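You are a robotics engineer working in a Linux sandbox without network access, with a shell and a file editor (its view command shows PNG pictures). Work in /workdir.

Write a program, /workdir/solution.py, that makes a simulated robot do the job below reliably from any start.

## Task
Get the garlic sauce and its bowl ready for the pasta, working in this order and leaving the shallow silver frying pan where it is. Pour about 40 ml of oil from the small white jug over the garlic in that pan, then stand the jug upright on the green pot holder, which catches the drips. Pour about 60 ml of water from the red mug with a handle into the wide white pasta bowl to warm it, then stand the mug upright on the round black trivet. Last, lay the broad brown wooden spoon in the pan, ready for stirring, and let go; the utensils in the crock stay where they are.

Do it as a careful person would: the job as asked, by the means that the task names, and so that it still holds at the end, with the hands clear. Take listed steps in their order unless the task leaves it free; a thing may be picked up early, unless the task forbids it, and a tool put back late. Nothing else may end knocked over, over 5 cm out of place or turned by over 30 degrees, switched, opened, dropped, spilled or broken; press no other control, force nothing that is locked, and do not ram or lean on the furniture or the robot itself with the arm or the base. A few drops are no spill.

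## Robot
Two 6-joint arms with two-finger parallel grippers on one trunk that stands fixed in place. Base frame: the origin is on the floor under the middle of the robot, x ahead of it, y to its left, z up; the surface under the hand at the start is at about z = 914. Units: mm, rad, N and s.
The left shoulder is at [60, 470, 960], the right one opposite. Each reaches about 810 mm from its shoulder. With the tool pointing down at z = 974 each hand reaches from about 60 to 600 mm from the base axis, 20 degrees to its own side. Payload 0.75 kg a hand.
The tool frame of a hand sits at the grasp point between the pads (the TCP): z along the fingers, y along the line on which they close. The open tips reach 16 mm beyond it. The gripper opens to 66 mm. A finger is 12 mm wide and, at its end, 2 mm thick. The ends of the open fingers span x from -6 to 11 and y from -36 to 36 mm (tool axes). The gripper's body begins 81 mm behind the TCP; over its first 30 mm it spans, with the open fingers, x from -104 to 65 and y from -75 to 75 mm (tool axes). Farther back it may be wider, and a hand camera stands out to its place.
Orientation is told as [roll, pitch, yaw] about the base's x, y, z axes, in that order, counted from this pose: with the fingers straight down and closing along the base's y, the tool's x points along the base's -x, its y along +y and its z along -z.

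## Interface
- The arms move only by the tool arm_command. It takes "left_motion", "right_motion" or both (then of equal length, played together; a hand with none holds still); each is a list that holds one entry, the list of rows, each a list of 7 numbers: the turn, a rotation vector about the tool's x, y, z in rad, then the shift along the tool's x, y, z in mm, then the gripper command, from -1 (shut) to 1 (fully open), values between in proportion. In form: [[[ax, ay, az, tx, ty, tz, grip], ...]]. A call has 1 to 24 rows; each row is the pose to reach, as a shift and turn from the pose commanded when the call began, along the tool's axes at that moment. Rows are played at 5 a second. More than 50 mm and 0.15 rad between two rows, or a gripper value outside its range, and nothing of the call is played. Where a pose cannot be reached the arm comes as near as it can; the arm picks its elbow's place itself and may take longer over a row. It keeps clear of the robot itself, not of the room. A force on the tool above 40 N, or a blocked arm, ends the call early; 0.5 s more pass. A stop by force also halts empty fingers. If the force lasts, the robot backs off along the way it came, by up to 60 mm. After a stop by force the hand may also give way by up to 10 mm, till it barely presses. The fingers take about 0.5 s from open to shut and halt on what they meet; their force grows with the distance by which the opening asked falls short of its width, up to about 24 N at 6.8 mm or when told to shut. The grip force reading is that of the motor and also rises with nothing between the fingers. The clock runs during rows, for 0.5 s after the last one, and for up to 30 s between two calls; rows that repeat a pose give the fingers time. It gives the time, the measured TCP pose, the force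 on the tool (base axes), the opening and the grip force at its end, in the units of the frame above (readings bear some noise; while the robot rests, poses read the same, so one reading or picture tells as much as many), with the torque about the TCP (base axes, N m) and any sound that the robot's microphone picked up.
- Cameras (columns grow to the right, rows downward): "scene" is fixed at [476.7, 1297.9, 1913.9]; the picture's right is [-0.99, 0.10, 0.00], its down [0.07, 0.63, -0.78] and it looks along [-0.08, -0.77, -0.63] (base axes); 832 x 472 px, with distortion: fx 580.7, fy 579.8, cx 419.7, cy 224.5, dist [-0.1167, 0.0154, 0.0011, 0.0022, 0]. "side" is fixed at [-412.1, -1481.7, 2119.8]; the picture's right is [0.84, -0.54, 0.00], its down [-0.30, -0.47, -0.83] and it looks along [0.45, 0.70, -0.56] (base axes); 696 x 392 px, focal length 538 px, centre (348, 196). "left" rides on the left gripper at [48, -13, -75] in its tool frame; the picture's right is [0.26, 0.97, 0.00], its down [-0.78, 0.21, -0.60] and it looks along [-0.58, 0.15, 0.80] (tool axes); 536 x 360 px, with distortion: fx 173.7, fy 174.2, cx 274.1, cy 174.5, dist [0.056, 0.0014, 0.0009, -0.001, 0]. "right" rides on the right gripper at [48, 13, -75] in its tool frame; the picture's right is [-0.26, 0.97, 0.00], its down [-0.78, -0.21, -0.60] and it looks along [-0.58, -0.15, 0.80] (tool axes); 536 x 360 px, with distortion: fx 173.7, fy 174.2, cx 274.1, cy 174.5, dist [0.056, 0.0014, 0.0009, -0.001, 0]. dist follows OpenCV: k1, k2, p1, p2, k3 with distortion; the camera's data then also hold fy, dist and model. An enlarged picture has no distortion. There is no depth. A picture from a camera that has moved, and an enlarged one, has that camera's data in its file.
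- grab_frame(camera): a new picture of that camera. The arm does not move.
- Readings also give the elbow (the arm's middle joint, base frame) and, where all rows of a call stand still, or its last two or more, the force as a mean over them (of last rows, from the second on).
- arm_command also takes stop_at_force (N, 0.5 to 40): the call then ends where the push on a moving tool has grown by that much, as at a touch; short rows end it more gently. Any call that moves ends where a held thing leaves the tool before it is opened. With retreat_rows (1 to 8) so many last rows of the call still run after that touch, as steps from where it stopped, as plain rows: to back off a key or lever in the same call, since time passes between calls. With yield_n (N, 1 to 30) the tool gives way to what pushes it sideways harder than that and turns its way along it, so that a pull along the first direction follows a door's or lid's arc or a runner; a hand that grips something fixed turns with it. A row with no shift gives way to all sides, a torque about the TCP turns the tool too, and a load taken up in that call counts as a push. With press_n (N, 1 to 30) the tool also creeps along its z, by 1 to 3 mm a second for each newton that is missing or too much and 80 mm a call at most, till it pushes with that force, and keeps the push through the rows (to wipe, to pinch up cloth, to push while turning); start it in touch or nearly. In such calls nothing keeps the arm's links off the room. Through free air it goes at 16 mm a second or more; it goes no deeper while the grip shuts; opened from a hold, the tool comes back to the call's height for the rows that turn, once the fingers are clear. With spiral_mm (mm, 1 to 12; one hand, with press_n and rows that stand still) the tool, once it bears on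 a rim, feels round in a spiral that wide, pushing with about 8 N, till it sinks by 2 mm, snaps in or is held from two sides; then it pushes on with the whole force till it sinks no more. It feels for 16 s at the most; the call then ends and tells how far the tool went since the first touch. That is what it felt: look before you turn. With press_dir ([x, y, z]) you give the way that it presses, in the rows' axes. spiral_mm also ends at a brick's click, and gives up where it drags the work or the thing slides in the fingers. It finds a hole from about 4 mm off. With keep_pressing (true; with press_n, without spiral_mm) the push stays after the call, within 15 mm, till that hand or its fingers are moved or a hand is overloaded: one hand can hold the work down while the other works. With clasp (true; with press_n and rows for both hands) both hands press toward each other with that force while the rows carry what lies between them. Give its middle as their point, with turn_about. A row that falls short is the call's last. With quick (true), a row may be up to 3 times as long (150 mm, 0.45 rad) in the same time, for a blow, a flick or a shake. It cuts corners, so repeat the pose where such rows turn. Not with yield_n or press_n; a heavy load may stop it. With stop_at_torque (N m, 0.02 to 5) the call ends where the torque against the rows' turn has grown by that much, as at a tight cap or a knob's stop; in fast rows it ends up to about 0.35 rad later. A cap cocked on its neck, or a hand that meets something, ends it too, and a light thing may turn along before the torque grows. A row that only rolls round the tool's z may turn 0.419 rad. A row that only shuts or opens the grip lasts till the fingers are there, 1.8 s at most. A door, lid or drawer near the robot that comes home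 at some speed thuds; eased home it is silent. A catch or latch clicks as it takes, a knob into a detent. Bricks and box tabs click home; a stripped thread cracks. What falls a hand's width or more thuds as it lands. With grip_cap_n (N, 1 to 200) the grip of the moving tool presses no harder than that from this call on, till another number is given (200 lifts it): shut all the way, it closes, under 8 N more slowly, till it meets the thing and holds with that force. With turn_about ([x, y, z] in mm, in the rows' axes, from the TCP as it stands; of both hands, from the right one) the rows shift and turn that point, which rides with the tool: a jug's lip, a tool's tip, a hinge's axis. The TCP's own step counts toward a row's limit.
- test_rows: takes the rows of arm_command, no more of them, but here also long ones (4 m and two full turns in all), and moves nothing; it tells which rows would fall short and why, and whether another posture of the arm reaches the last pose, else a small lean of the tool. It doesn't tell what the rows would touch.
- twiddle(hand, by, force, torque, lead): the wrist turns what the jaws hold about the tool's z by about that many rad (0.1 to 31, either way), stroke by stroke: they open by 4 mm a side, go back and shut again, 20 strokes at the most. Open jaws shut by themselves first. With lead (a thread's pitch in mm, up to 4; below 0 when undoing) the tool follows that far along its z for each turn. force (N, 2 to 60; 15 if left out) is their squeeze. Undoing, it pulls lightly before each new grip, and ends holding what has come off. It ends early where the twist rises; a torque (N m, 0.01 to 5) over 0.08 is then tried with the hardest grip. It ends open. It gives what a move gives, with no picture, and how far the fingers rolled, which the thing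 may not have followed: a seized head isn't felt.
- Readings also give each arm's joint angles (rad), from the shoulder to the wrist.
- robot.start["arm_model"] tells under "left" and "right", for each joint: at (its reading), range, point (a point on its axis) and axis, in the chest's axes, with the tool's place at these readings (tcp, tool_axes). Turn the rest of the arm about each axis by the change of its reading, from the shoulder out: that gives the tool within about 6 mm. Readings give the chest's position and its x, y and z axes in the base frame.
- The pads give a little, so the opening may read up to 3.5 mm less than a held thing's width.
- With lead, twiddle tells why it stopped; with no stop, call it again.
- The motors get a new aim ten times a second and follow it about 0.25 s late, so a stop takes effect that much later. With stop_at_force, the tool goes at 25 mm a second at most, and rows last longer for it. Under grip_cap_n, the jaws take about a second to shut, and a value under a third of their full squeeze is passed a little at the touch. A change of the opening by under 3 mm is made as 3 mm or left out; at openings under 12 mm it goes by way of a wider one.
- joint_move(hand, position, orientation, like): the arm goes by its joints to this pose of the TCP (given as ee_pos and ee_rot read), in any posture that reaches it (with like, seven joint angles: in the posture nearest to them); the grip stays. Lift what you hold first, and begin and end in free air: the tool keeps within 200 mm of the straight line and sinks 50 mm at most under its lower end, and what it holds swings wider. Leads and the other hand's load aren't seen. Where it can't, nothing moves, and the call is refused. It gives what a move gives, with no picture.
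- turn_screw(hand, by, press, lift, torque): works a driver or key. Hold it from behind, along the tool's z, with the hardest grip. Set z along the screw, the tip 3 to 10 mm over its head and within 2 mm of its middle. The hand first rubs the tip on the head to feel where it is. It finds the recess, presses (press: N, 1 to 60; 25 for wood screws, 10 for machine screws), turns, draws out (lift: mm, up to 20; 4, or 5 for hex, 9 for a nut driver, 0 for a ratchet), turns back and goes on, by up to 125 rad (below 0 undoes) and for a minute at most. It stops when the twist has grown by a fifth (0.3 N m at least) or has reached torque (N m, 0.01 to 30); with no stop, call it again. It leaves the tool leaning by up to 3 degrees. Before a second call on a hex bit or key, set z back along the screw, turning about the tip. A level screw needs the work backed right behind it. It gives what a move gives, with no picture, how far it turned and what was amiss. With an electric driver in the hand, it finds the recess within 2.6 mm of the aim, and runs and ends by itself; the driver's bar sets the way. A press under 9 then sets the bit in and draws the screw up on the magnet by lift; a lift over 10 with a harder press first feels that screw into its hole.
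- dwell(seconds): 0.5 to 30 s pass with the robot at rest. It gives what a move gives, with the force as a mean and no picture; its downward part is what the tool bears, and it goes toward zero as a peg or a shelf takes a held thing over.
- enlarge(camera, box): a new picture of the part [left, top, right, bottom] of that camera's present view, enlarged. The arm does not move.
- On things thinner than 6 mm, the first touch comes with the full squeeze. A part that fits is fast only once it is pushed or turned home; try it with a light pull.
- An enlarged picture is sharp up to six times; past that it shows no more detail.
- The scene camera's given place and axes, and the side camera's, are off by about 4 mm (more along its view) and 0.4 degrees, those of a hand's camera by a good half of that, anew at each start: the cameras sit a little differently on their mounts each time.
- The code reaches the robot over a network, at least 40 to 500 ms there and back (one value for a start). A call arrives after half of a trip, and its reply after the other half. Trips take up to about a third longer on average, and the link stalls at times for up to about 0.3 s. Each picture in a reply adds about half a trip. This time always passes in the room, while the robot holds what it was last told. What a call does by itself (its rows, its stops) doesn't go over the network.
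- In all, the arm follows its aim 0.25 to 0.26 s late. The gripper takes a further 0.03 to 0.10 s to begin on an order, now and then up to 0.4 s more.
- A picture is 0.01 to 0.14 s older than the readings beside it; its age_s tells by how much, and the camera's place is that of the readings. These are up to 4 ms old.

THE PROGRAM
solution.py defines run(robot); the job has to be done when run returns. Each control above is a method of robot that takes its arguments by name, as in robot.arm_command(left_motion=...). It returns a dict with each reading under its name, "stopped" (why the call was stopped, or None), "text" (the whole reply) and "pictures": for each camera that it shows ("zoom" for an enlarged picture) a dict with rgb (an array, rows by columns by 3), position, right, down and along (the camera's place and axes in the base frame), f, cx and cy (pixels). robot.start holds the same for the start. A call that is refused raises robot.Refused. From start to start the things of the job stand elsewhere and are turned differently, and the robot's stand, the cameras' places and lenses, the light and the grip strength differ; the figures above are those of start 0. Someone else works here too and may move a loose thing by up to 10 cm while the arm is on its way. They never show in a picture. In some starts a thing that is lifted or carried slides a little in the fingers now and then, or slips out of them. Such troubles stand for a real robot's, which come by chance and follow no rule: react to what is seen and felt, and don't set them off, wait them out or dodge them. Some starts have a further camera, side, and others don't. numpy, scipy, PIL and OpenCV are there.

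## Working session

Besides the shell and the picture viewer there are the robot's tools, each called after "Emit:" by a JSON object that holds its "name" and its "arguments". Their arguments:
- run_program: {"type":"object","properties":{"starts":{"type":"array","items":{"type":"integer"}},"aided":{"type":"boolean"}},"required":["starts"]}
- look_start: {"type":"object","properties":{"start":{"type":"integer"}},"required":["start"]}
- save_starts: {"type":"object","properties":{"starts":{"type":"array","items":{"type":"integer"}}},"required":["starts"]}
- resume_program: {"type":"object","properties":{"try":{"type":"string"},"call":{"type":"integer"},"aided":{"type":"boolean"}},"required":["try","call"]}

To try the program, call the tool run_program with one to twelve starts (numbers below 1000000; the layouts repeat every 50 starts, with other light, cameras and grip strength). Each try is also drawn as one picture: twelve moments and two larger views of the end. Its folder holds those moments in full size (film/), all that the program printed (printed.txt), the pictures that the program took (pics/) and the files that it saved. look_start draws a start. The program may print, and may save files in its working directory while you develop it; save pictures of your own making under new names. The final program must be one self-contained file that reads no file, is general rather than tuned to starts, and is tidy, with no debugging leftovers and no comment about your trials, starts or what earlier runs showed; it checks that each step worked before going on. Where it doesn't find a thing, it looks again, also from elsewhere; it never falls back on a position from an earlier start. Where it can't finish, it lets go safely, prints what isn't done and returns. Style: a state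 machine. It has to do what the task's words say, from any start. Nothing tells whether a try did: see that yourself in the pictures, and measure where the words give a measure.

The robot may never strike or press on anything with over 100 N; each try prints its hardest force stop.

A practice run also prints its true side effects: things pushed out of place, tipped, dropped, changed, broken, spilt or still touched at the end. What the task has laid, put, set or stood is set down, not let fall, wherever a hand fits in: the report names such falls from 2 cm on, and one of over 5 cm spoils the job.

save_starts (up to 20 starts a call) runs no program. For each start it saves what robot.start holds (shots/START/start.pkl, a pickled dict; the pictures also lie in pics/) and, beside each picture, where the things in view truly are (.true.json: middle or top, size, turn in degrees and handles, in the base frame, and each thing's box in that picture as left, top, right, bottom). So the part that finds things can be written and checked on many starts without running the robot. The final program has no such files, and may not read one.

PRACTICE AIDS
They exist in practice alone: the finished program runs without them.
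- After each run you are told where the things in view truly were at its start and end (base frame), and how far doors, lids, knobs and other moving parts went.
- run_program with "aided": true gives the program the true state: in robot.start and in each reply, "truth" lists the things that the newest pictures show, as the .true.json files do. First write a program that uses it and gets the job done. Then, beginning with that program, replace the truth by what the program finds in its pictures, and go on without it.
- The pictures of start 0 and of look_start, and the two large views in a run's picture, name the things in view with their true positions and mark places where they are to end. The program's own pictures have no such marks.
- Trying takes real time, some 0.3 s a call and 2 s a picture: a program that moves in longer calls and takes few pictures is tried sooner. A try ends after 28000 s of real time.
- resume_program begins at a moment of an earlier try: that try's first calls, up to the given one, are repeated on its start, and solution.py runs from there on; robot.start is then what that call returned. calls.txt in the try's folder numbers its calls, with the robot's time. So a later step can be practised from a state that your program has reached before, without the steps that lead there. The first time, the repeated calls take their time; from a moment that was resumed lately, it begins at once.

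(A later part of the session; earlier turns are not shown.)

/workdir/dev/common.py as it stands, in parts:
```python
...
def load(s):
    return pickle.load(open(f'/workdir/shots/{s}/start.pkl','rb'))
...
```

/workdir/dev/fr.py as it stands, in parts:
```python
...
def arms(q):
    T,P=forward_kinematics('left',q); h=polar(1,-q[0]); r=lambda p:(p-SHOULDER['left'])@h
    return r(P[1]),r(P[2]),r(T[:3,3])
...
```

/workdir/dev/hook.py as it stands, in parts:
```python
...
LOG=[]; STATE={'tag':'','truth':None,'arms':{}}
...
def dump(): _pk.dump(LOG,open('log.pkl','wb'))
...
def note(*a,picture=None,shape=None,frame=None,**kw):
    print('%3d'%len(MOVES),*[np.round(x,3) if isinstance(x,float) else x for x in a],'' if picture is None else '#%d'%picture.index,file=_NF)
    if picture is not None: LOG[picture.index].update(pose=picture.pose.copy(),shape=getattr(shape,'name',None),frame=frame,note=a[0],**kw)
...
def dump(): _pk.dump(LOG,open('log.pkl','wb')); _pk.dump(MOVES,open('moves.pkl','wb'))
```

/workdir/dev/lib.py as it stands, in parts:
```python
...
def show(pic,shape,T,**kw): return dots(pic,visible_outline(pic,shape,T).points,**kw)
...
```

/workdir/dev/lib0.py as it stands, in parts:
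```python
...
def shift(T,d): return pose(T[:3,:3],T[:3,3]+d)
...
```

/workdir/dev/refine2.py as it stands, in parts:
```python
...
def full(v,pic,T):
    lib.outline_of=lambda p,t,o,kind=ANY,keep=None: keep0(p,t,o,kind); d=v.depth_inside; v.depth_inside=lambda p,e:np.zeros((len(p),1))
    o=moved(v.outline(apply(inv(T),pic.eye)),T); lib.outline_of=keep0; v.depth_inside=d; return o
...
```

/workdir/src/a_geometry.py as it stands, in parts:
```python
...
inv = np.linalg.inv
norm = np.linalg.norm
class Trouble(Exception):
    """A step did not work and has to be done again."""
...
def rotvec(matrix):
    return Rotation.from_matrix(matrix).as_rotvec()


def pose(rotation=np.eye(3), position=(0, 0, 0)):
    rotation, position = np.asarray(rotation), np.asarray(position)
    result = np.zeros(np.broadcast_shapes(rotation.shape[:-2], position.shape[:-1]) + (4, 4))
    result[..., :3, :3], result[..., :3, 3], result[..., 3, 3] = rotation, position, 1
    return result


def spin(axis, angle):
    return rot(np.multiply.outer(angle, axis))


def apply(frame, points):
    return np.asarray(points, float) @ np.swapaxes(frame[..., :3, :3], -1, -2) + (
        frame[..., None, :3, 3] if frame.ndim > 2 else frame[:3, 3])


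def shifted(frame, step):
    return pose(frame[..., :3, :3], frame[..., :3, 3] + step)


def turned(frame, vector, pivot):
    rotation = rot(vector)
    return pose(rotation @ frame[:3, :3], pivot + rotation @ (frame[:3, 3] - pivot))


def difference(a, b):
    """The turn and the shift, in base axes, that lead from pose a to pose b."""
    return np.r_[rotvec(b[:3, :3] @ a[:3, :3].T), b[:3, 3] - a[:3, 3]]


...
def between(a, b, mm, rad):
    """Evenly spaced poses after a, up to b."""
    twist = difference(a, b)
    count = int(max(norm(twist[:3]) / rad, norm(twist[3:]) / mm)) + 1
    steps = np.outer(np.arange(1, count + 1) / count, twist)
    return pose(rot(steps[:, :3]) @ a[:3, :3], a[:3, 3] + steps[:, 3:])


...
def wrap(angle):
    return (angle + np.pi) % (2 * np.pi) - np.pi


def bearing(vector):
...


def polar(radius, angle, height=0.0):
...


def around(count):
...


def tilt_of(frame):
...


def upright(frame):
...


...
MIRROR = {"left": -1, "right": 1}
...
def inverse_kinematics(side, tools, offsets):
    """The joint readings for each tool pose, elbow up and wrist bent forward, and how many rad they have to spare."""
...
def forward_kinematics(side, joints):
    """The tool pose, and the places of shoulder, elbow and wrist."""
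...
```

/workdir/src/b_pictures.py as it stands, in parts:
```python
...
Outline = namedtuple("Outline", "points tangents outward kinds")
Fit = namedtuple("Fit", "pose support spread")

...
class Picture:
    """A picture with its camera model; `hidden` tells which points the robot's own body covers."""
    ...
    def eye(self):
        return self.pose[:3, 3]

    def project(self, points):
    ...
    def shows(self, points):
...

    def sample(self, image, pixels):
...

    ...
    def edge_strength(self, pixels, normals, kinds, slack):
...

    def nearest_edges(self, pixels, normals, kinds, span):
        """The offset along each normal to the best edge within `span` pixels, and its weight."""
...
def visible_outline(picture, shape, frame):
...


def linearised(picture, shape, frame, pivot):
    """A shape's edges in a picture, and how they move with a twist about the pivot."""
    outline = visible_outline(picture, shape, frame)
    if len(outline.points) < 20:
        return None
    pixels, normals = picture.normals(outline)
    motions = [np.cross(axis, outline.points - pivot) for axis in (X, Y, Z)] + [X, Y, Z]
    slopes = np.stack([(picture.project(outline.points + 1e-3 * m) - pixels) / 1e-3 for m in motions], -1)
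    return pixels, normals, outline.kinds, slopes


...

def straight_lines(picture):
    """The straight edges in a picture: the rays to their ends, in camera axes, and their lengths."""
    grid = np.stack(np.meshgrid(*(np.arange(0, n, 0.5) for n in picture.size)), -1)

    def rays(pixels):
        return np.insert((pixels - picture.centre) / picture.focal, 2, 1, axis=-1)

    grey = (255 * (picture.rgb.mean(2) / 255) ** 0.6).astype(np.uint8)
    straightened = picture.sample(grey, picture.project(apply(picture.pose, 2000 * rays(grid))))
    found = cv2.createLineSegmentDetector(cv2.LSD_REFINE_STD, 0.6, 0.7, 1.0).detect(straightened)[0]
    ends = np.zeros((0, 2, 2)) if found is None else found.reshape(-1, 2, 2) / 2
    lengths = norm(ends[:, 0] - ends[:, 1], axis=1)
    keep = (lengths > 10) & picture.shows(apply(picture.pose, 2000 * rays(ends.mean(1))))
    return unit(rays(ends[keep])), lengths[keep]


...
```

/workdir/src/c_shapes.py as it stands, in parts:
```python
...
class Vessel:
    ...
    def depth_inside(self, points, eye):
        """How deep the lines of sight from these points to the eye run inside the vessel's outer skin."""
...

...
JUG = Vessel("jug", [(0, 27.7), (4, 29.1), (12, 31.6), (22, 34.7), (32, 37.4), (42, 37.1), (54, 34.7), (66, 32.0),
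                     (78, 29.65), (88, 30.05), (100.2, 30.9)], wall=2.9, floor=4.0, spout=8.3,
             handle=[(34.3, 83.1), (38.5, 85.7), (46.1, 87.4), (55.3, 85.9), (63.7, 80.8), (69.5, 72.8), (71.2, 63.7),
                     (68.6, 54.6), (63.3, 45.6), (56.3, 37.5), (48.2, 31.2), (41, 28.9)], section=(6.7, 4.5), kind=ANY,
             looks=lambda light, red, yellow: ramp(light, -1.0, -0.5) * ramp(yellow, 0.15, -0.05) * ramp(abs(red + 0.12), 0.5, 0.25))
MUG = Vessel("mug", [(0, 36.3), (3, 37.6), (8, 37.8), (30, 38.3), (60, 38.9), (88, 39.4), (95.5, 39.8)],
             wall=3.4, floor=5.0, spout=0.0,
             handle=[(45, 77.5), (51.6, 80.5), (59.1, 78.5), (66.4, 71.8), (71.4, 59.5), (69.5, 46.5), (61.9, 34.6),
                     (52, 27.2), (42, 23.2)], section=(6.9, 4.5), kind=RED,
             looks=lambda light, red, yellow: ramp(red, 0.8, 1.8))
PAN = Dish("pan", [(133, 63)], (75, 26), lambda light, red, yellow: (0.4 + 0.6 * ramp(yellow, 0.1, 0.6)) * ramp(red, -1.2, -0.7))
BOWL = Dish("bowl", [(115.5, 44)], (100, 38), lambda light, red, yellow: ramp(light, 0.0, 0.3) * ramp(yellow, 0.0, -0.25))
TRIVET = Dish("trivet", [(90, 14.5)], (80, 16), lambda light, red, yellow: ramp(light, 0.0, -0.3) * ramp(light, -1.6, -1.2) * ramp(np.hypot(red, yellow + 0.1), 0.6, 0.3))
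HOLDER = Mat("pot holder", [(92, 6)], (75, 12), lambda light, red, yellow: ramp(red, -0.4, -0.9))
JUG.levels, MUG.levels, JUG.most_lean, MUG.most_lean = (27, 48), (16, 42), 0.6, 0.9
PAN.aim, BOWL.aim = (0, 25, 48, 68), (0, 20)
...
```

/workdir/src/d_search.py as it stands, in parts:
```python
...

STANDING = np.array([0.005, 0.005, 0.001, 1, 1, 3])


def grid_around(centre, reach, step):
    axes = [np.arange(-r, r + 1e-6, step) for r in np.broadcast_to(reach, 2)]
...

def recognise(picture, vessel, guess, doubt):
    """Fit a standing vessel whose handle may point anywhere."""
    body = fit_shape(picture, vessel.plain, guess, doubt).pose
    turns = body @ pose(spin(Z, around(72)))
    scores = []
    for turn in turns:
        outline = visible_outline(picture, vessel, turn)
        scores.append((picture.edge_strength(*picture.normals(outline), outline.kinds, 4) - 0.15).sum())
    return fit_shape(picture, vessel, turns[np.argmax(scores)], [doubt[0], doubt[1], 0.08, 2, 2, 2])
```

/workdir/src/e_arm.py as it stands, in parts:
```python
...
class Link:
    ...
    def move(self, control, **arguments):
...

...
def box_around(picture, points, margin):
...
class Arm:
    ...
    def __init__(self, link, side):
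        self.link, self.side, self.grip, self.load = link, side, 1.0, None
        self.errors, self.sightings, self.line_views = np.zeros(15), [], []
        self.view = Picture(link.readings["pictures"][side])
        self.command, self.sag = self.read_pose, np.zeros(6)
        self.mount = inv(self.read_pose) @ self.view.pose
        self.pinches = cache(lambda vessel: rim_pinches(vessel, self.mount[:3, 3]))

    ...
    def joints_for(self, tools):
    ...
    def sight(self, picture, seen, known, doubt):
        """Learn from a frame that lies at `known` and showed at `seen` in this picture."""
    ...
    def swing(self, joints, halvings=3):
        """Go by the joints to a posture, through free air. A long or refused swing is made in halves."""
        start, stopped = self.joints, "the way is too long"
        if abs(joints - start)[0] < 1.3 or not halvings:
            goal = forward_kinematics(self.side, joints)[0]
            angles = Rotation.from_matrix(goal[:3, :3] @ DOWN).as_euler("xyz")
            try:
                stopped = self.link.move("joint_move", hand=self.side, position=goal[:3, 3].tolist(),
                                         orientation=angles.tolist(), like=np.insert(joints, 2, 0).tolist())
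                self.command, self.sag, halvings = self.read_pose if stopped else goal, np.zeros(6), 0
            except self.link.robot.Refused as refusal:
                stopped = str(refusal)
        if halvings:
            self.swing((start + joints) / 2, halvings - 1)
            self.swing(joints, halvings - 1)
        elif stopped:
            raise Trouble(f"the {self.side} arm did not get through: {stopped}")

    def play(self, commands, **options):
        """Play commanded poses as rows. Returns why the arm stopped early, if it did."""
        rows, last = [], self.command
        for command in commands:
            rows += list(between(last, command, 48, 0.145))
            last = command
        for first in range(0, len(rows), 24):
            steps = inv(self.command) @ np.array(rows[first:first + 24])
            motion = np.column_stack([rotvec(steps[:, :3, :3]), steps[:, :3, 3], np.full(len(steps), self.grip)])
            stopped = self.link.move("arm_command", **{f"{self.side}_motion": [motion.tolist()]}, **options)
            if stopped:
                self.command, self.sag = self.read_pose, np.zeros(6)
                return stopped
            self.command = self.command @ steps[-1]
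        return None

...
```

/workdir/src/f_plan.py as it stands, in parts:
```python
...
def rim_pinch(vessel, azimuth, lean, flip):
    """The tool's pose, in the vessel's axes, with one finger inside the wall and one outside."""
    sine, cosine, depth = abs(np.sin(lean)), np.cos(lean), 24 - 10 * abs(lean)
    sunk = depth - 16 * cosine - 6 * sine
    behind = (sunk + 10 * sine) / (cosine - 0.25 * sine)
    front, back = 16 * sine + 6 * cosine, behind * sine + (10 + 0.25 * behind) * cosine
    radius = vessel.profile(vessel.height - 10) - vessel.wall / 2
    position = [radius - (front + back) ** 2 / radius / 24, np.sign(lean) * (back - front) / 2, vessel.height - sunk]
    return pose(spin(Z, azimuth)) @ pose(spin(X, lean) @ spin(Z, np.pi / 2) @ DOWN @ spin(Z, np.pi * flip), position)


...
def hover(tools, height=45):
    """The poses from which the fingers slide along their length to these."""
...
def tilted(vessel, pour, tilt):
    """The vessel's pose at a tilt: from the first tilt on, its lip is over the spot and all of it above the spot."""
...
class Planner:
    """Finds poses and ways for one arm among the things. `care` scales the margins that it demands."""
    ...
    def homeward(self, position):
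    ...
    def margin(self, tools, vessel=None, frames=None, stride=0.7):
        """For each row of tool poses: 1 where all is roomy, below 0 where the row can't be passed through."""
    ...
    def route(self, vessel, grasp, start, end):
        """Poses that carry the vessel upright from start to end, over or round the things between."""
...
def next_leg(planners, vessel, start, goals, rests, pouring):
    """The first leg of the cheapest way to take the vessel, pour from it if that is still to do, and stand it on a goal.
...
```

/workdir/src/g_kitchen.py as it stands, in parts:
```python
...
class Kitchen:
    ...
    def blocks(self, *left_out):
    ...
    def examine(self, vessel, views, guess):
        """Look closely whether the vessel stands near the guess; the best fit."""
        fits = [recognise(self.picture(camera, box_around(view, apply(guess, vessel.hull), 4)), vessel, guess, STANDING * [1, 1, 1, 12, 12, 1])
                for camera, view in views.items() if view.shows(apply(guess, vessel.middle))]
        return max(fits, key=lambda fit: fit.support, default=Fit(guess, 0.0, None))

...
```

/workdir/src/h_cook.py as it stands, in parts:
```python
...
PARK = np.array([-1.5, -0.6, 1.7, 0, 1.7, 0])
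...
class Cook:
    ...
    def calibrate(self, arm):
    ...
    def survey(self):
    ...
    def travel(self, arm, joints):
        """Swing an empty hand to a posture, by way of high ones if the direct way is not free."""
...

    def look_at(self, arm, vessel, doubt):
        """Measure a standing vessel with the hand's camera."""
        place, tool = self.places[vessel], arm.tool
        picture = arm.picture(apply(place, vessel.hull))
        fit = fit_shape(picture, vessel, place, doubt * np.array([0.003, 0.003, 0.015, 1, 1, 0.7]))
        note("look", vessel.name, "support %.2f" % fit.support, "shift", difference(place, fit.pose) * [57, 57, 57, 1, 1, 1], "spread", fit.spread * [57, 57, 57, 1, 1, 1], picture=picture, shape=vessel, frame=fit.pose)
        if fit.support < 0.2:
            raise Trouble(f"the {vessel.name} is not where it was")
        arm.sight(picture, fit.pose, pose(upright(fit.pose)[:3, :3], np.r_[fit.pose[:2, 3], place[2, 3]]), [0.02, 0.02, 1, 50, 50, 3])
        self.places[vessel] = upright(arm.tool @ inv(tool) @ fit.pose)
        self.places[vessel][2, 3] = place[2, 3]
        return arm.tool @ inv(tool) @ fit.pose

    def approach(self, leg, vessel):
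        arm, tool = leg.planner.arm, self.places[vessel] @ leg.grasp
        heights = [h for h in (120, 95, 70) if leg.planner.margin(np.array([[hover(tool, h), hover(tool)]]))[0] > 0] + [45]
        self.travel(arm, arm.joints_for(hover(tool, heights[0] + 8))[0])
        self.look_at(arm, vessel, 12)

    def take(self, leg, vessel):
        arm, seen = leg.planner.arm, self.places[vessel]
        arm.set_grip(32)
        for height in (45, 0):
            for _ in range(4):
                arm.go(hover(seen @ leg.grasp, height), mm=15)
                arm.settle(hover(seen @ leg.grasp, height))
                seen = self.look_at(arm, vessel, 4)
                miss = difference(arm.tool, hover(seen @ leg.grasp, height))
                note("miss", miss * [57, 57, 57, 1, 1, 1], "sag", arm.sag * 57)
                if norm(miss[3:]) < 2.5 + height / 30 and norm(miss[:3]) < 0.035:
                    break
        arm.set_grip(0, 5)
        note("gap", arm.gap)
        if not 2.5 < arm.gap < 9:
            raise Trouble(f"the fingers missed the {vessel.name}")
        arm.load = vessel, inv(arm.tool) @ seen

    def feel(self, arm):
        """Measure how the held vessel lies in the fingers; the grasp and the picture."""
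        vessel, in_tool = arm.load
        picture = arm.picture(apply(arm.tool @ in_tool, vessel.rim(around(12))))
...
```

View /workdir/viz/a.png

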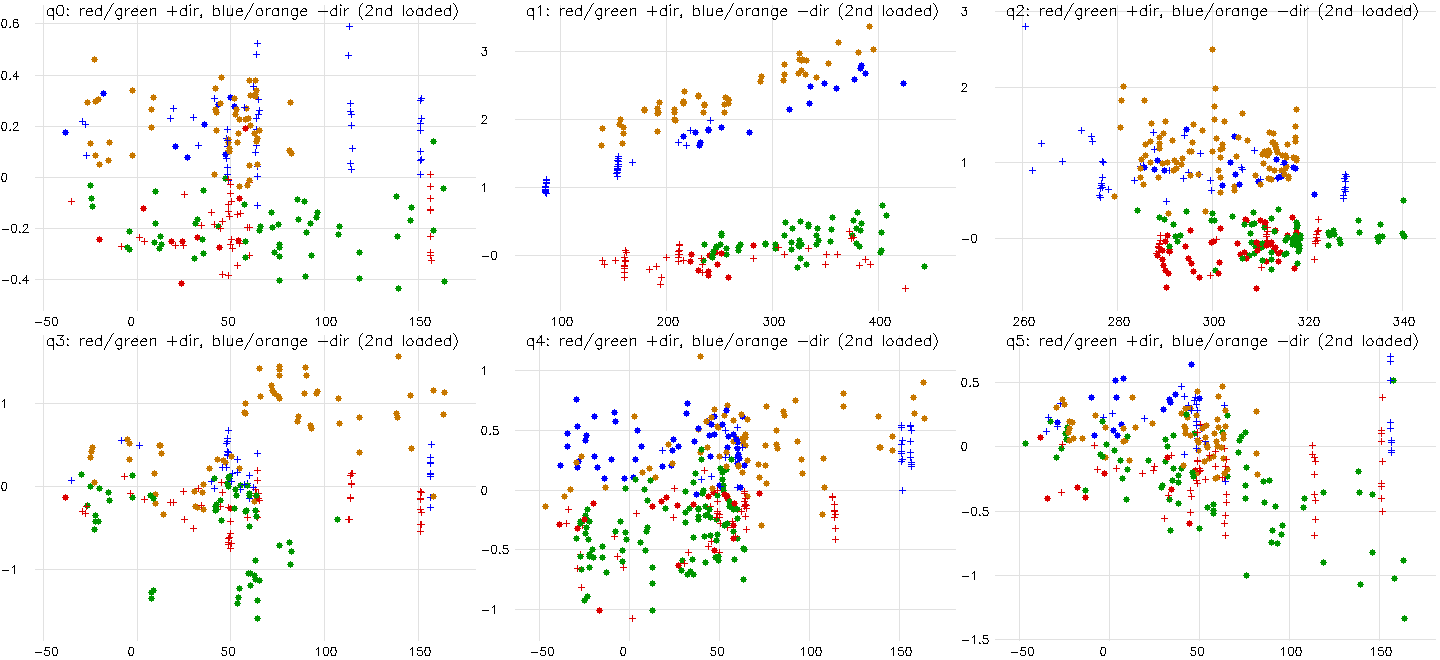

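```bash
cd /workdir; python3 - <<'E'
s=open('src/e_arm.py').read()
s=s.replace("self.command, self.sag = self.read_pose, np.zeros(6)\n        self.mount","self.command = self.read_pose\n        self.mount")
s=s.replace("self.command, self.sag, halvings = self.read_pose if stopped else goal, np.zeros(6), 0","self.command, halvings = self.read_pose if stopped else goal, 0")
s=s.replace("self.command, self.sag = self.read_pose, np.zeros(6)\n                return stopped","self.command = self.read_pose\n                return stopped")
old=s[s.index('    def play(self'):]
new='''    def play(self, commands):
        """Play commanded poses as rows, to their end."""
        rows, last = [], self.command
        for command in commands:
            rows += list(between(last, command, 48, 0.145))
            last = command
        for first in range(0, len(rows), 24):
            steps = inv(self.command) @ np.array(rows[first:first + 24])
            motion = np.column_stack([rotvec(steps[:, :3, :3]), steps[:, :3, 3], np.full(len(steps), self.grip)])
            stopped = self.link.move("arm_command", **{f"{self.side}_motion": [motion.tolist()]})
            self.command = self.read_pose if stopped else self.command @ steps[-1]
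            if stopped:
                raise Trouble(f"the {self.side} arm {stopped}")

    def friction(self, joints):
        """How far the aim has to lead each joint to move it one way and the other: most where it lifts the arm."""
        tool, (shoulder, elbow, wrist) = forward_kinematics(self.side, joints)
        lever = (0.3 * elbow + 0.5 * wrist + 0.2 * tool[:3, 3] - shoulder) @ polar(1, MIRROR[self.side] * joints[0])
        weight = np.array([0, lever / 900, 0.2, 0, 0, 0]) * isinstance(self.load and self.load[0], Vessel)
        return (np.radians([-0.2, -0.55 - 0.0054 * abs(lever), -0.85, -0.2, -0.35, -0.15] - weight),
                np.radians([0.2, 0.1, 0.15, 0.2, 0.25, 0.15] - weight))

    def follow(self, tools, extra=0.0):
        """Lead the tool through true poses, one a row."""
        path, slack = self.joints_for(np.asarray(tools))
        steps = np.diff(np.vstack([self.joints, path]), axis=0)
        if slack.min() < -0.06 or abs(steps).max() > 1.0:
            raise Trouble(f"the way is out of the {self.side} arm's reach")
        lead, aims = wrap(inverse_kinematics(self.side, self.command, 0.0)[0] - self.joints), []
        for joints, step in zip(path, steps):
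            lead = np.clip(lead + 8 * step, *self.friction(joints))
            aims.append(joints + lead + extra)
        self.play(forward_kinematics(self.side, np.array(aims))[0])

    def go(self, tools, mm=25, rad=0.1):
        """Straight moves through true poses."""
        way = [self.tool]
        for tool in np.reshape(tools, (-1, 4, 4)):
            way += list(between(way[-1], tool, mm, rad))
        self.follow(way[1:])

    def settle(self, tool, mm=2.0, rad=0.012):
        """Make up for what the soft joints still miss, until the tool rests at the pose."""
        extra = np.zeros(6)
        for _ in range(3):
            miss = difference(self.tool, tool)
            if norm(miss[3:]) < mm and norm(miss[:3]) < rad:
                break
            extra = extra + np.clip(0.6 * (self.joints_for(tool)[0] - self.joints), -0.01, 0.01)
            self.follow([tool] * 2, extra)

    def set_grip(self, opening, rows=3):
        self.grip = float(np.clip(opening / 33 - 1, -1, 1))
        self.play([self.command] * rows)


'''
s=s.replace(old,new)
open('src/e_arm.py','w').write(s)

s=open('src/b_pictures.py').read()
old=s[s.index('def linearised'):s.index('def straight_lines')]
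new='''def linearised(picture, shape, frame, modes):
    """A shape's edges in a picture, and how they move with each mode: a turn about its middle, with a shift."""
    outline = visible_outline(picture, shape, frame)
    if len(outline.points) < 20:
        return None
    pixels, normals = picture.normals(outline)
    motions = [np.cross(mode[:3], outline.points - apply(frame, shape.middle)) + mode[3:] for mode in modes]
    slopes = np.stack([(picture.project(outline.points + 1e-3 * m) - pixels) / 1e-3 for m in motions], -1)
    return pixels, normals, outline.kinds, slopes


def fit_shape(picture, shape, guess, modes):
    """Lay a shape's outline onto a picture. Each row of `modes` is a way in which the guess may be off, at a usual size."""
    amounts, random = np.zeros(len(modes)), np.random.default_rng(0)

    def placed():
        twist = amounts @ modes
        return shifted(turned(guess, twist[:3], apply(guess, shape.middle)), twist[3:])

    for slack in (16, 8, 4, 2):
        edges = linearised(picture, shape, placed(), modes)
        if edges is None:
            return Fit(guess, 0.0)
        pixels, normals, kinds, slopes = edges
        leverage = norm(slopes, axis=1).mean(0)
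        if slack > 2 and leverage.max() < slack * (1.5 if slack > 8 else 1):
            continue
        width = np.minimum(1, 2.5 * slack / leverage) if amounts.any() else 1
        trials = np.vstack([0 * amounts, random.normal(size=(2500, len(modes))) * width])
        for _ in range(5):
            strength = picture.edge_strength(pixels + np.einsum("nij,kj->kni", slopes, trials), normals, kinds, slack)
            best = trials[np.argsort(0.002 * ((amounts + trials) ** 2).sum(1) - strength.mean(1))[:25]]
            trials = np.vstack([best, np.repeat(best, 20, 0) + random.normal(size=(500, len(modes))) * best.std(0) * 0.5])
        amounts = amounts + best[0]
    for span in (4, 3, 2, 2):
        edges = linearised(picture, shape, placed(), modes)
        if edges is None:
            return Fit(guess, 0.0)
        pixels, normals, kinds, slopes = edges
        offsets, weights = picture.nearest_edges(pixels, normals, kinds, span)
        slopes, step = np.einsum("ni,nij->nj", normals, slopes), 0 * amounts
        for _ in range(6):
            trust = weights / (1 + ((offsets - slopes @ step) / (0.35 * span)) ** 2) ** 2
            step = np.linalg.solve((slopes.T * trust) @ slopes + 4 * np.eye(len(modes)), (slopes.T * trust) @ offsets - 4 * amounts)
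        amounts = amounts + step
    return Fit(placed(), picture.edge_strength(pixels + normals * (slopes @ step)[:, None], normals, kinds, 1).mean())


'''
s=s.replace(old,new).replace('"pose support spread"','"pose support"')
open('src/b_pictures.py','w').write(s)

s=open('src/d_search.py').read()
s=s.replace('''STANDING = np.array([0.005, 0.005, 0.001, 1, 1, 3])


''','')
old=s[s.index('def recognise'):]
new='''def recognise(picture, vessel, guess, tilt, shift):
    """Fit a standing vessel whose handle may point anywhere."""
    body = fit_shape(picture, vessel.plain, guess, np.diag([tilt, tilt, 1e-3, shift, shift, 3 + shift * tilt * 10])).pose
    turns = body @ pose(spin(Z, around(72)))
    scores = []
    for turn in turns:
        outline = visible_outline(picture, vessel, turn)
        scores.append((picture.edge_strength(*picture.normals(outline), outline.kinds, 4) - 0.15).sum())
    return fit_shape(picture, vessel, turns[np.argmax(scores)], np.diag([tilt, tilt, 0.08, 2, 2, 2]))


def slips(vessel, frame, tool):
    """The ways in which a pinched vessel may have moved in the fingers, as modes for a fit."""
    up, across, lever = frame[:3, 2], tool[:3, 1], apply(frame, vessel.middle) - tool[:3, 3]
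    along = np.cross(up, across)
    hinges = [np.r_[axis, np.cross(axis, lever)] for axis in (0.035 * across, 0.045 * along)]
    return np.array(hinges + [np.r_[0.08 * up, 0, 0, 0]] + [np.r_[0, 0, 0, step] for step in (3 * up, 2 * across, 1.5 * along)])


def wall_colours(picture, vessel, frame, levels):
    """The colours round the inner wall at these levels, each taken level with the ground, and which of them show."""
    angles, up = around(120), frame[2, :3]
    heights = levels[:, None] - vessel.profile(levels)[:, None] * (polar(1, angles) @ up) / up[2]
    points = polar(vessel.profile(heights) - vessel.wall, angles, heights)
    coarse = points[::4].reshape(-1, 3)
    covered = (vessel.depth_inside(coarse, apply(inv(frame), picture.eye))[:, 2:] < vessel.wall + 1.0).any(1)
    shown = np.repeat((~covered & picture.shows(apply(frame, coarse))).reshape(-1, len(angles)), 4, 0)[:len(levels)]
    return picture.sample(picture.colour, picture.project(apply(frame, points))), shown


'''
s=s.replace(old,new)
open('src/d_search.py','w').write(s)

s=open('src/g_kitchen.py').read()
s=s.replace("vessel, guess, STANDING * [1, 1, 1, 12, 12, 1])","vessel, guess, 0.005, 12)").replace("Fit(guess, 0.0, None)","Fit(guess, 0.0)")
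open('src/g_kitchen.py','w').write(s)

s=open('src/f_plan.py').read()
s=s.replace("24 - 10 * abs(lean)","35 - 15 * abs(lean)")
open('src/f_plan.py','w').write(s)
s=open('src/c_shapes.py').read()
s=s.replace("(27, 48), (16, 42), 0.6, 0.9","(27, 48), (16, 42), 0.45, 0.9")
open('src/c_shapes.py','w').write(s)

s=open('src/h_cook.py').read()
old=s[s.index('    def look_at'):]
new='''    def look_at(self, arm, vessel, doubt):
        """Measure a standing vessel with the hand's camera."""
        place, tool = self.places[vessel], arm.tool
        picture = arm.picture(apply(place, vessel.hull))
        if doubt > 8:
            fit = recognise(picture, vessel, place, 0.03, doubt)
        else:
            fit = fit_shape(picture, vessel, place, np.diag([0.012, 0.012, 0.05, doubt, doubt, 0.7 * doubt]))
        note("look", vessel.name, "support %.2f" % fit.support, "shift", difference(place, fit.pose) * [57, 57, 57, 1, 1, 1], picture=picture, shape=vessel, frame=fit.pose)
        if fit.support < 0.2:
            raise Trouble(f"the {vessel.name} is not where it was")
        arm.sight(picture, fit.pose, pose(upright(fit.pose)[:3, :3], np.r_[fit.pose[:2, 3], place[2, 3]]), [0.02, 0.02, 1, 50, 50, 3])
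        self.places[vessel] = upright(arm.tool @ inv(tool) @ fit.pose)
        self.places[vessel][2, 3] = place[2, 3]
        return arm.tool @ inv(tool) @ fit.pose

    def approach(self, leg, vessel):
        arm, tool = leg.planner.arm, self.places[vessel] @ leg.grasp
        heights = [h for h in (130, 105, 80) if leg.planner.margin(np.array([[hover(tool, h), hover(tool)]]))[0] > 0] + [55]
        self.travel(arm, arm.joints_for(hover(tool, heights[0] + 8))[0])
        self.look_at(arm, vessel, 12)

    def take(self, leg, vessel):
        arm, seen = leg.planner.arm, self.places[vessel]
        arm.set_grip(32)
        for height in (50, 0):
            for _ in range(4):
                arm.go(hover(seen @ leg.grasp, height), mm=12)
                arm.settle(hover(seen @ leg.grasp, height))
                seen = self.look_at(arm, vessel, 4)
                miss = difference(arm.tool, hover(seen @ leg.grasp, height))
                note("miss", miss * [57, 57, 57, 1, 1, 1])
                if norm(miss[3:]) < 2.5 + height / 30 and norm(miss[:3]) < 0.035:
                    break
        arm.set_grip(0, 5)
        note("gap", arm.gap)
        if not 2.5 < arm.gap < 12:
            raise Trouble(f"the fingers missed the {vessel.name}")
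        arm.load = vessel, inv(arm.tool) @ seen

    def feel(self, arm):
        """Measure how the held vessel lies in the fingers; the grasp."""
        (vessel, in_tool), tool = arm.load, arm.tool
        picture = arm.picture()
        fit = fit_shape(picture, vessel, tool @ in_tool, slips(vessel, tool @ in_tool, tool))
        tip = apply(inv(fit.pose) @ tool, 10 * Z)
        note("in hand", "support %.2f" % fit.support, difference(np.eye(4), inv(tool @ in_tool) @ fit.pose)[:3] * 57, "tip", np.array([norm(tip[:2]), np.degrees(bearing(tip)), tip[2]]), "tilt %.1f gap %.1f" % (np.degrees(tilt_of(fit.pose)), arm.gap), picture=picture, shape=vessel, frame=fit.pose)
        arm.load = vessel, inv(tool) @ fit.pose
        return inv(arm.load[1])

    def gauge(self, arm):
        self.feel(arm)
        vessel, frame = arm.load[0], arm.tool @ arm.load[1]
        picture = arm.picture(apply(frame, np.vstack([polar(33, around(12), level) for level in (10, 60)])))
        note("gauge", picture=picture, shape=vessel, frame=frame)

    def carry(self, planner, end):
        arm = planner.arm
        vessel, in_tool = arm.load
        for planner.care in (1, 0.5, 0, -0.5):
            frames = planner.route(vessel, inv(in_tool), upright(arm.tool @ in_tool), end)
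            if frames is not None:
                return arm.follow(frames @ inv(in_tool))
        raise Trouble(f"no way was found for the {vessel.name}")

    def lower(self, arm, tool):
        """Lower what the hand holds until it rests, which should be at this pose of the tool."""
        arm.go(shifted(tool, 10 * Z), mm=5)
        for depth in np.arange(-7, 25, 3):
            before = arm.tool[2, 3]
            arm.follow([shifted(tool, -depth * Z)] * 2)
            height = arm.tool[2, 3] - tool[2, 3]
            note("lower", depth, (arm.tool - tool)[:3, 3], self.link.readings[arm.side + "_contact_force"])
            if height + depth > 3.5 + max(height, 0) / 2 and before - arm.tool[2, 3] < 1.5:
                return arm.follow([arm.tool] * 2)
        raise Trouble("nothing was felt under the load")

    def set_down(self, leg):
        arm = leg.planner.arm
        self.carry(leg.planner, shifted(leg.place, 25 * Z))
        vessel = arm.load[0]
        self.lower(arm, leg.place @ self.feel(arm))
        self.places[vessel] = upright(arm.tool @ arm.load[1])
        self.places[vessel][2, 3] = leg.place[2, 3]
        arm.load = None
        arm.set_grip(32, 5)
        arm.go(hover(arm.tool, 70), mm=8)
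        self.look_at(arm, vessel, 12)


'''
open('src/h_cook.py','w').write(s.replace(old,new))
E
cat > dev/e9.py <<'E'
def run(robot):
    try: run2(robot)
    except Exception:
        import traceback; traceback.print_exc(limit=-3,file=__import__('sys').stdout)
    dump()
def run2(robot):
    c=Cook(robot); c.arms['right'].swing(PARK); a=c.arms['left']; c.calibrate(a)
    c.survey(); P=c.places
    for v,tg,goal in ((JUG,PAN,HOLDER),(MUG,BOWL,TRIVET)):
        STATE['tag']=v.name
        pl=Planner(a,c.kitchen.blocks(v)); g=P[goal][:3,3]; spots=np.array([[*(g+d*pl.homeward(g)+goal.top*Z),d/15] for d in (0,18,35)])
        cost,leg=next_leg([pl],v,P[v],spots,[],(tg,P[tg],(0.7,1.35))); note(v.name,cost,'az',np.degrees(bearing(leg.grasp[:3,3])),'lean',np.arccos(-leg.grasp[2,2]),'head',np.degrees(leg.pour.heading),leg.pour.rise,leg.pour.pull)
        c.approach(leg,v); c.take(leg,v)
        a.go(shifted(a.tool,20*Z),mm=5); G=c.feel(a)
        pour=leg.pour
        c.carry(pl,tilted(v,pour,0.)); G=c.feel(a); a.settle(tilted(v,pour,0.)@G); c.gauge(a); LOG[-1]['gauge']=0; G=inv(a.load[1])
        for deg in (55,61,67,73,78):
            t=np.radians(deg); tl=np.r_[np.arange(0.07,t-.2,.07),np.linspace(t-.2,t,10)]
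            a.follow(tilted(v,pour,tl)@G); up0=(a.tool@inv(G))[2,:3]
            if deg==67: c.kitchen.picture('scene',box_around(lastwide(c),apply(a.tool@a.load[1],v.hull),30))
            c.link.move('dwell',seconds=3); up1=(a.tool@inv(G))[2,:3]; keep=a.load; c.feel(a); up=(a.tool@a.load[1])[2,:3]; note('TILT',deg,np.degrees(np.arccos([up0[2],up1[2],up[2]])),(a.tool@inv(G)-tilted(v,pour,t))[:3,3]); a.load=keep
            a.follow(tilted(v,pour,np.linspace(t,0,18))@G); a.settle(tilted(v,pour,0.)@G); c.link.move('dwell',seconds=1); c.gauge(a); LOG[-1]['gauge']=(up1,up); G=inv(a.load[1])
        c.set_down(leg)
    c.travel(a,PARK)
def lastwide(c): return Picture(c.link.robot.start['pictures']['scene'])
E
dev/mk.sh e9.py
```

```text
(no output)
```

Emit:
{"name": "run_program", "arguments": {"starts": [9,8,22], "aided": true}}

```text
start 9: the program ran to its end; ended at 45 s after 25 calls; force stops 0; side effects: none; picture: runs/016_start9/film.png
truly, at the start (base frame, mm): milk jug middle [353.0, 206.0, 964.0], turned -22.0 degrees; frying pan middle [379.0, -142.0, 978.0], turned -118.0 degrees; pot holder middle [360.0, 380.0, 920.0], turned -90.0 degrees; mug middle [554.0, 222.0, 961.0], turned -3.0 degrees; pasta bowl middle [367.0, 651.0, 936.0], turned 163.0 degrees; trivet middle [560.0, 380.0, 923.0], turned -90.0 degrees; wooden spoon middle [538.0, -444.0, 943.0], turned -90.0 degrees; burner grate middle [422.0, -488.0, 922.0], turned -90.0 degrees; front right burner knob middle [253.0, -469.0, 838.0], turned to 0.0 degrees (shut 0.0, open 165.0); back right burner knob middle [253.0, -569.0, 838.0], turned to 0.0 degrees (shut 0.0, open 165.0); stock pot lid middle [649.0, -488.0, 1094.0], turned 0.0 degrees; oven knob middle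 [253.0, -267.0, 838.0], turned to 0.0 degrees (shut 0.0, open 265.0); stock pot middle [649.0, -488.0, 1003.0], turned 0.0 degrees; burner grate middle [646.0, -488.0, 922.0], turned 90.0 degrees; back left burner knob middle [253.0, 35.0, 838.0], turned to 0.0 degrees (shut 0.0, open 165.0); spoon rest middle [661.0, -298.0, 930.0], turned -1.0 degrees
truly, at the end (base frame, mm): milk jug middle [353.0, 206.0, 964.0], turned -22.0 degrees; frying pan middle [379.0, -142.0, 978.0], turned -118.0 degrees; pot holder middle [360.0, 380.0, 920.0], turned -90.0 degrees; mug middle [554.0, 222.0, 961.0], turned -3.0 degrees; pasta bowl middle [367.0, 651.0, 936.0], turned 163.0 degrees; trivet middle [560.0, 380.0, 923.0], turned -90.0 degrees; wooden spoon middle [538.0, -444.0, 943.0], turned -90.0 degrees; back left burner knob middle [253.0, 35.0, 838.0], turned to 0.0 degrees (shut 0.0, open 165.0); burner grate middle [422.0, -50.0, 922.0], turned -90.0 degrees; back right burner knob middle [253.0, -569.0, 838.0], turned to 0.0 degrees (shut 0.0, open 165.0); garlic dish middle [670.0, 200.0, 937.0], turned -90.0 degrees; salt shaker middle [720.0, 325.0, 958.0], turned -90.0 degrees; front right burner knob middle [253.0, -469.0, 838.0], turned to 0.0 degrees (shut 0.0, open 165.0); top drawer middle [552.0, 421.0, 785.0], slid to 0.0 (shut 0.0, open 575.0)
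truly, parts that move: front right burner knob turns from 0 (shut) to 165 (open) degrees: 0 at the start, 0 to 0 on the way, 0 at the end; back right burner knob turns from 0 (shut) to 165 (open) degrees: 0 at the start, 0 to 0 on the way, 0 at the end; oven knob turns from 0 (shut) to 265 (open) degrees: 0 at the start, 0 to 0 on the way, 0 at the end; back left burner knob turns from 0 (shut) to 165 (open) degrees: 0 at the start, 0 to 0 on the way, 0 at the end; top drawer slides from 0 (shut) to 575 (open) mm: 0 at the start, 0 to 0 on the way, 0 at the end
Traceback (most recent call last):
  File "solution.py", line 794, in go
    self.follow(way[1:])
    ~~~~~~~~~~~^^^^^^^^^
  File "solution.py", line 783, in follow
    lead, aims = wrap(inverse_kinematics(self.side, self.command, 0.0)[0] - self.joints), []
                      ~~~~~~~~~~~~~~~~~~^^^^^^^^^^^^^^^^^^^^^^^^^^^^^^
  File "solution.py", line 128, in inverse_kinematics
    stretch = np.where(cosine < 1, elbow - offsets[2], 1 - cosine)
                                           ~~~~~~~^^^
TypeError: 'float' object is not subscriptable

start 8: the program ran to its end; ended at 52 s after 24 calls; force stops 0; side effects: none; picture: runs/016_start8/film.png
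truly, at the start (base frame, mm): milk jug middle [357.0, 199.0, 964.0], turned 0.0 degrees; frying pan middle [429.0, -142.0, 978.0], turned -118.0 degrees; pot holder middle [390.0, 384.0, 920.0], turned 88.0 degrees; mug middle [564.0, 188.0, 961.0], turned 171.0 degrees; pasta bowl middle [433.0, 637.0, 936.0], turned 12.0 degrees; trivet middle [610.0, 380.0, 923.0], turned -90.0 degrees; wooden spoon middle [588.0, -444.0, 943.0], turned -90.0 degrees; burner grate middle [472.0, -488.0, 922.0], turned -90.0 degrees; front right burner knob middle [303.0, -469.0, 838.0], turned to 0.0 degrees (shut 0.0, open 165.0); back right burner knob middle [303.0, -569.0, 838.0], turned to 0.0 degrees (shut 0.0, open 165.0); oven knob middle [303.0, -267.0, 838.0], turned to 0.0 degrees (shut 0.0, open 265.0); back left burner knob middle [303.0, 35.0, 838.0], turned to 0.0 degrees (shut 0.0, open 165.0); stock pot lid middle [699.0, -488.0, 1094.0], turned 0.0 degrees; burner grate middle [472.0, -50.0, 922.0], turned -90.0 degrees; stock pot middle [699.0, -488.0, 1003.0], turned 0.0 degrees; front left burner knob middle [303.0, -65.0, 838.0], turned to 0.0 degrees (shut 0.0, open 165.0)
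truly, at the end (base frame, mm): milk jug middle [357.0, 199.0, 964.0], turned 0.0 degrees; frying pan middle [429.0, -142.0, 978.0], turned -118.0 degrees; pot holder middle [390.0, 384.0, 920.0], turned 88.0 degrees; mug middle [564.0, 188.0, 961.0], turned 171.0 degrees; pasta bowl middle [433.0, 637.0, 936.0], turned 12.0 degrees; trivet middle [610.0, 380.0, 923.0], turned -90.0 degrees; wooden spoon middle [588.0, -444.0, 943.0], turned -90.0 degrees; back left burner knob middle [303.0, 35.0, 838.0], turned to 0.0 degrees (shut 0.0, open 165.0); burner grate middle [472.0, -50.0, 922.0], turned -90.0 degrees; front left burner knob middle [303.0, -65.0, 838.0], turned to 0.0 degrees (shut 0.0, open 165.0); garlic dish middle [720.0, 200.0, 937.0], turned -90.0 degrees; back right burner knob middle [303.0, -569.0, 838.0], turned to 0.0 degrees (shut 0.0, open 165.0)
truly, parts that move: front right burner knob turns from 0 (shut) to 165 (open) degrees: 0 at the start, 0 to 0 on the way, 0 at the end; back right burner knob turns from 0 (shut) to 165 (open) degrees: 0 at the start, 0 to 0 on the way, 0 at the end; oven knob turns from 0 (shut) to 265 (open) degrees: 0 at the start, 0 to 0 on the way, 0 at the end; back left burner knob turns from 0 (shut) to 165 (open) degrees: 0 at the start, 0 to 0 on the way, 0 at the end; front left burner knob turns from 0 (shut) to 165 (open) degrees: 0 at the start, 0 to 0 on the way, 0 at the end
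Traceback (most recent call last):
  File "solution.py", line 794, in go
    self.follow(way[1:])
    ~~~~~~~~~~~^^^^^^^^^
  File "solution.py", line 783, in follow
    lead, aims = wrap(inverse_kinematics(self.side, self.command, 0.0)[0] - self.joints), []
                      ~~~~~~~~~~~~~~~~~~^^^^^^^^^^^^^^^^^^^^^^^^^^^^^^
  File "solution.py", line 128, in inverse_kinematics
    stretch = np.where(cosine < 1, elbow - offsets[2], 1 - cosine)
                                           ~~~~~~~^^^
TypeError: 'float' object is not subscriptable

start 22: the program ran to its end; ended at 47 s after 24 calls; force stops 0; side effects: none; picture: runs/016_start22/film.png
truly, at the start (base frame, mm): milk jug middle [346.0, 202.0, 964.0], turned -96.0 degrees; frying pan middle [429.0, -142.0, 978.0], turned -118.0 degrees; pot holder middle [410.0, 380.0, 920.0], turned -90.0 degrees; mug middle [593.0, 205.0, 961.0], turned 10.0 degrees; pasta bowl middle [421.0, 635.0, 936.0], turned -14.0 degrees; trivet middle [610.0, 380.0, 923.0], turned -90.0 degrees; wooden spoon middle [588.0, -444.0, 943.0], turned -90.0 degrees; burner grate middle [472.0, -488.0, 922.0], turned -90.0 degrees; front right burner knob middle [303.0, -469.0, 838.0], turned to 0.0 degrees (shut 0.0, open 165.0); back right burner knob middle [303.0, -569.0, 838.0], turned to 0.0 degrees (shut 0.0, open 165.0); oven knob middle [303.0, -267.0, 838.0], turned to 0.0 degrees (shut 0.0, open 265.0); stock pot lid middle [699.0, -488.0, 1094.0], turned 0.0 degrees; back left burner knob middle [303.0, 35.0, 838.0], turned to 0.0 degrees (shut 0.0, open 165.0); stock pot middle [699.0, -488.0, 1003.0], turned 0.0 degrees; burner grate middle [472.0, -50.0, 922.0], turned -90.0 degrees
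truly, at the end (base frame, mm): milk jug middle [346.0, 202.0, 964.0], turned -96.0 degrees; frying pan middle [429.0, -142.0, 978.0], turned -118.0 degrees; pot holder middle [410.0, 380.0, 920.0], turned -90.0 degrees; mug middle [593.0, 205.0, 961.0], turned 10.0 degrees; pasta bowl middle [421.0, 635.0, 936.0], turned -14.0 degrees; trivet middle [610.0, 380.0, 923.0], turned -90.0 degrees; wooden spoon middle [588.0, -444.0, 943.0], turned -90.0 degrees; burner grate middle [472.0, -50.0, 922.0], turned -90.0 degrees; back left burner knob middle [303.0, 35.0, 838.0], turned to 0.0 degrees (shut 0.0, open 165.0); garlic dish middle [720.0, 200.0, 937.0], turned -90.0 degrees; front left burner knob middle [303.0, -65.0, 838.0], turned to 0.0 degrees (shut 0.0, open 165.0); back right burner knob middle [303.0, -569.0, 838.0], turned to 0.0 degrees (shut 0.0, open 165.0); cast iron griddle middle [699.0, 2.0, 1027.0], turned 120.0 degrees; salt shaker middle [770.0, 325.0, 958.0], turned -90.0 degrees
truly, parts that move: front right burner knob turns from 0 (shut) to 165 (open) degrees: 0 at the start, 0 to 0 on the way, 0 at the end; back right burner knob turns from 0 (shut) to 165 (open) degrees: 0 at the start, 0 to 0 on the way, 0 at the end; oven knob turns from 0 (shut) to 265 (open) degrees: 0 at the start, 0 to 0 on the way, 0 at the end; back left burner knob turns from 0 (shut) to 165 (open) degrees: 0 at the start, 0 to 0 on the way, 0 at the end; front left burner knob turns from 0 (shut) to 165 (open) degrees: 0 at the start, 0 to 0 on the way, 0 at the end
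Traceback (most recent call last):
  File "solution.py", line 794, in go
    self.follow(way[1:])
    ~~~~~~~~~~~^^^^^^^^^
  File "solution.py", line 783, in follow
    lead, aims = wrap(inverse_kinematics(self.side, self.command, 0.0)[0] - self.joints), []
                      ~~~~~~~~~~~~~~~~~~^^^^^^^^^^^^^^^^^^^^^^^^^^^^^^
  File "solution.py", line 128, in inverse_kinematics
    stretch = np.where(cosine < 1, elbow - offsets[2], 1 - cosine)
                                           ~~~~~~~^^^
TypeError: 'float' object is not subscriptable
```

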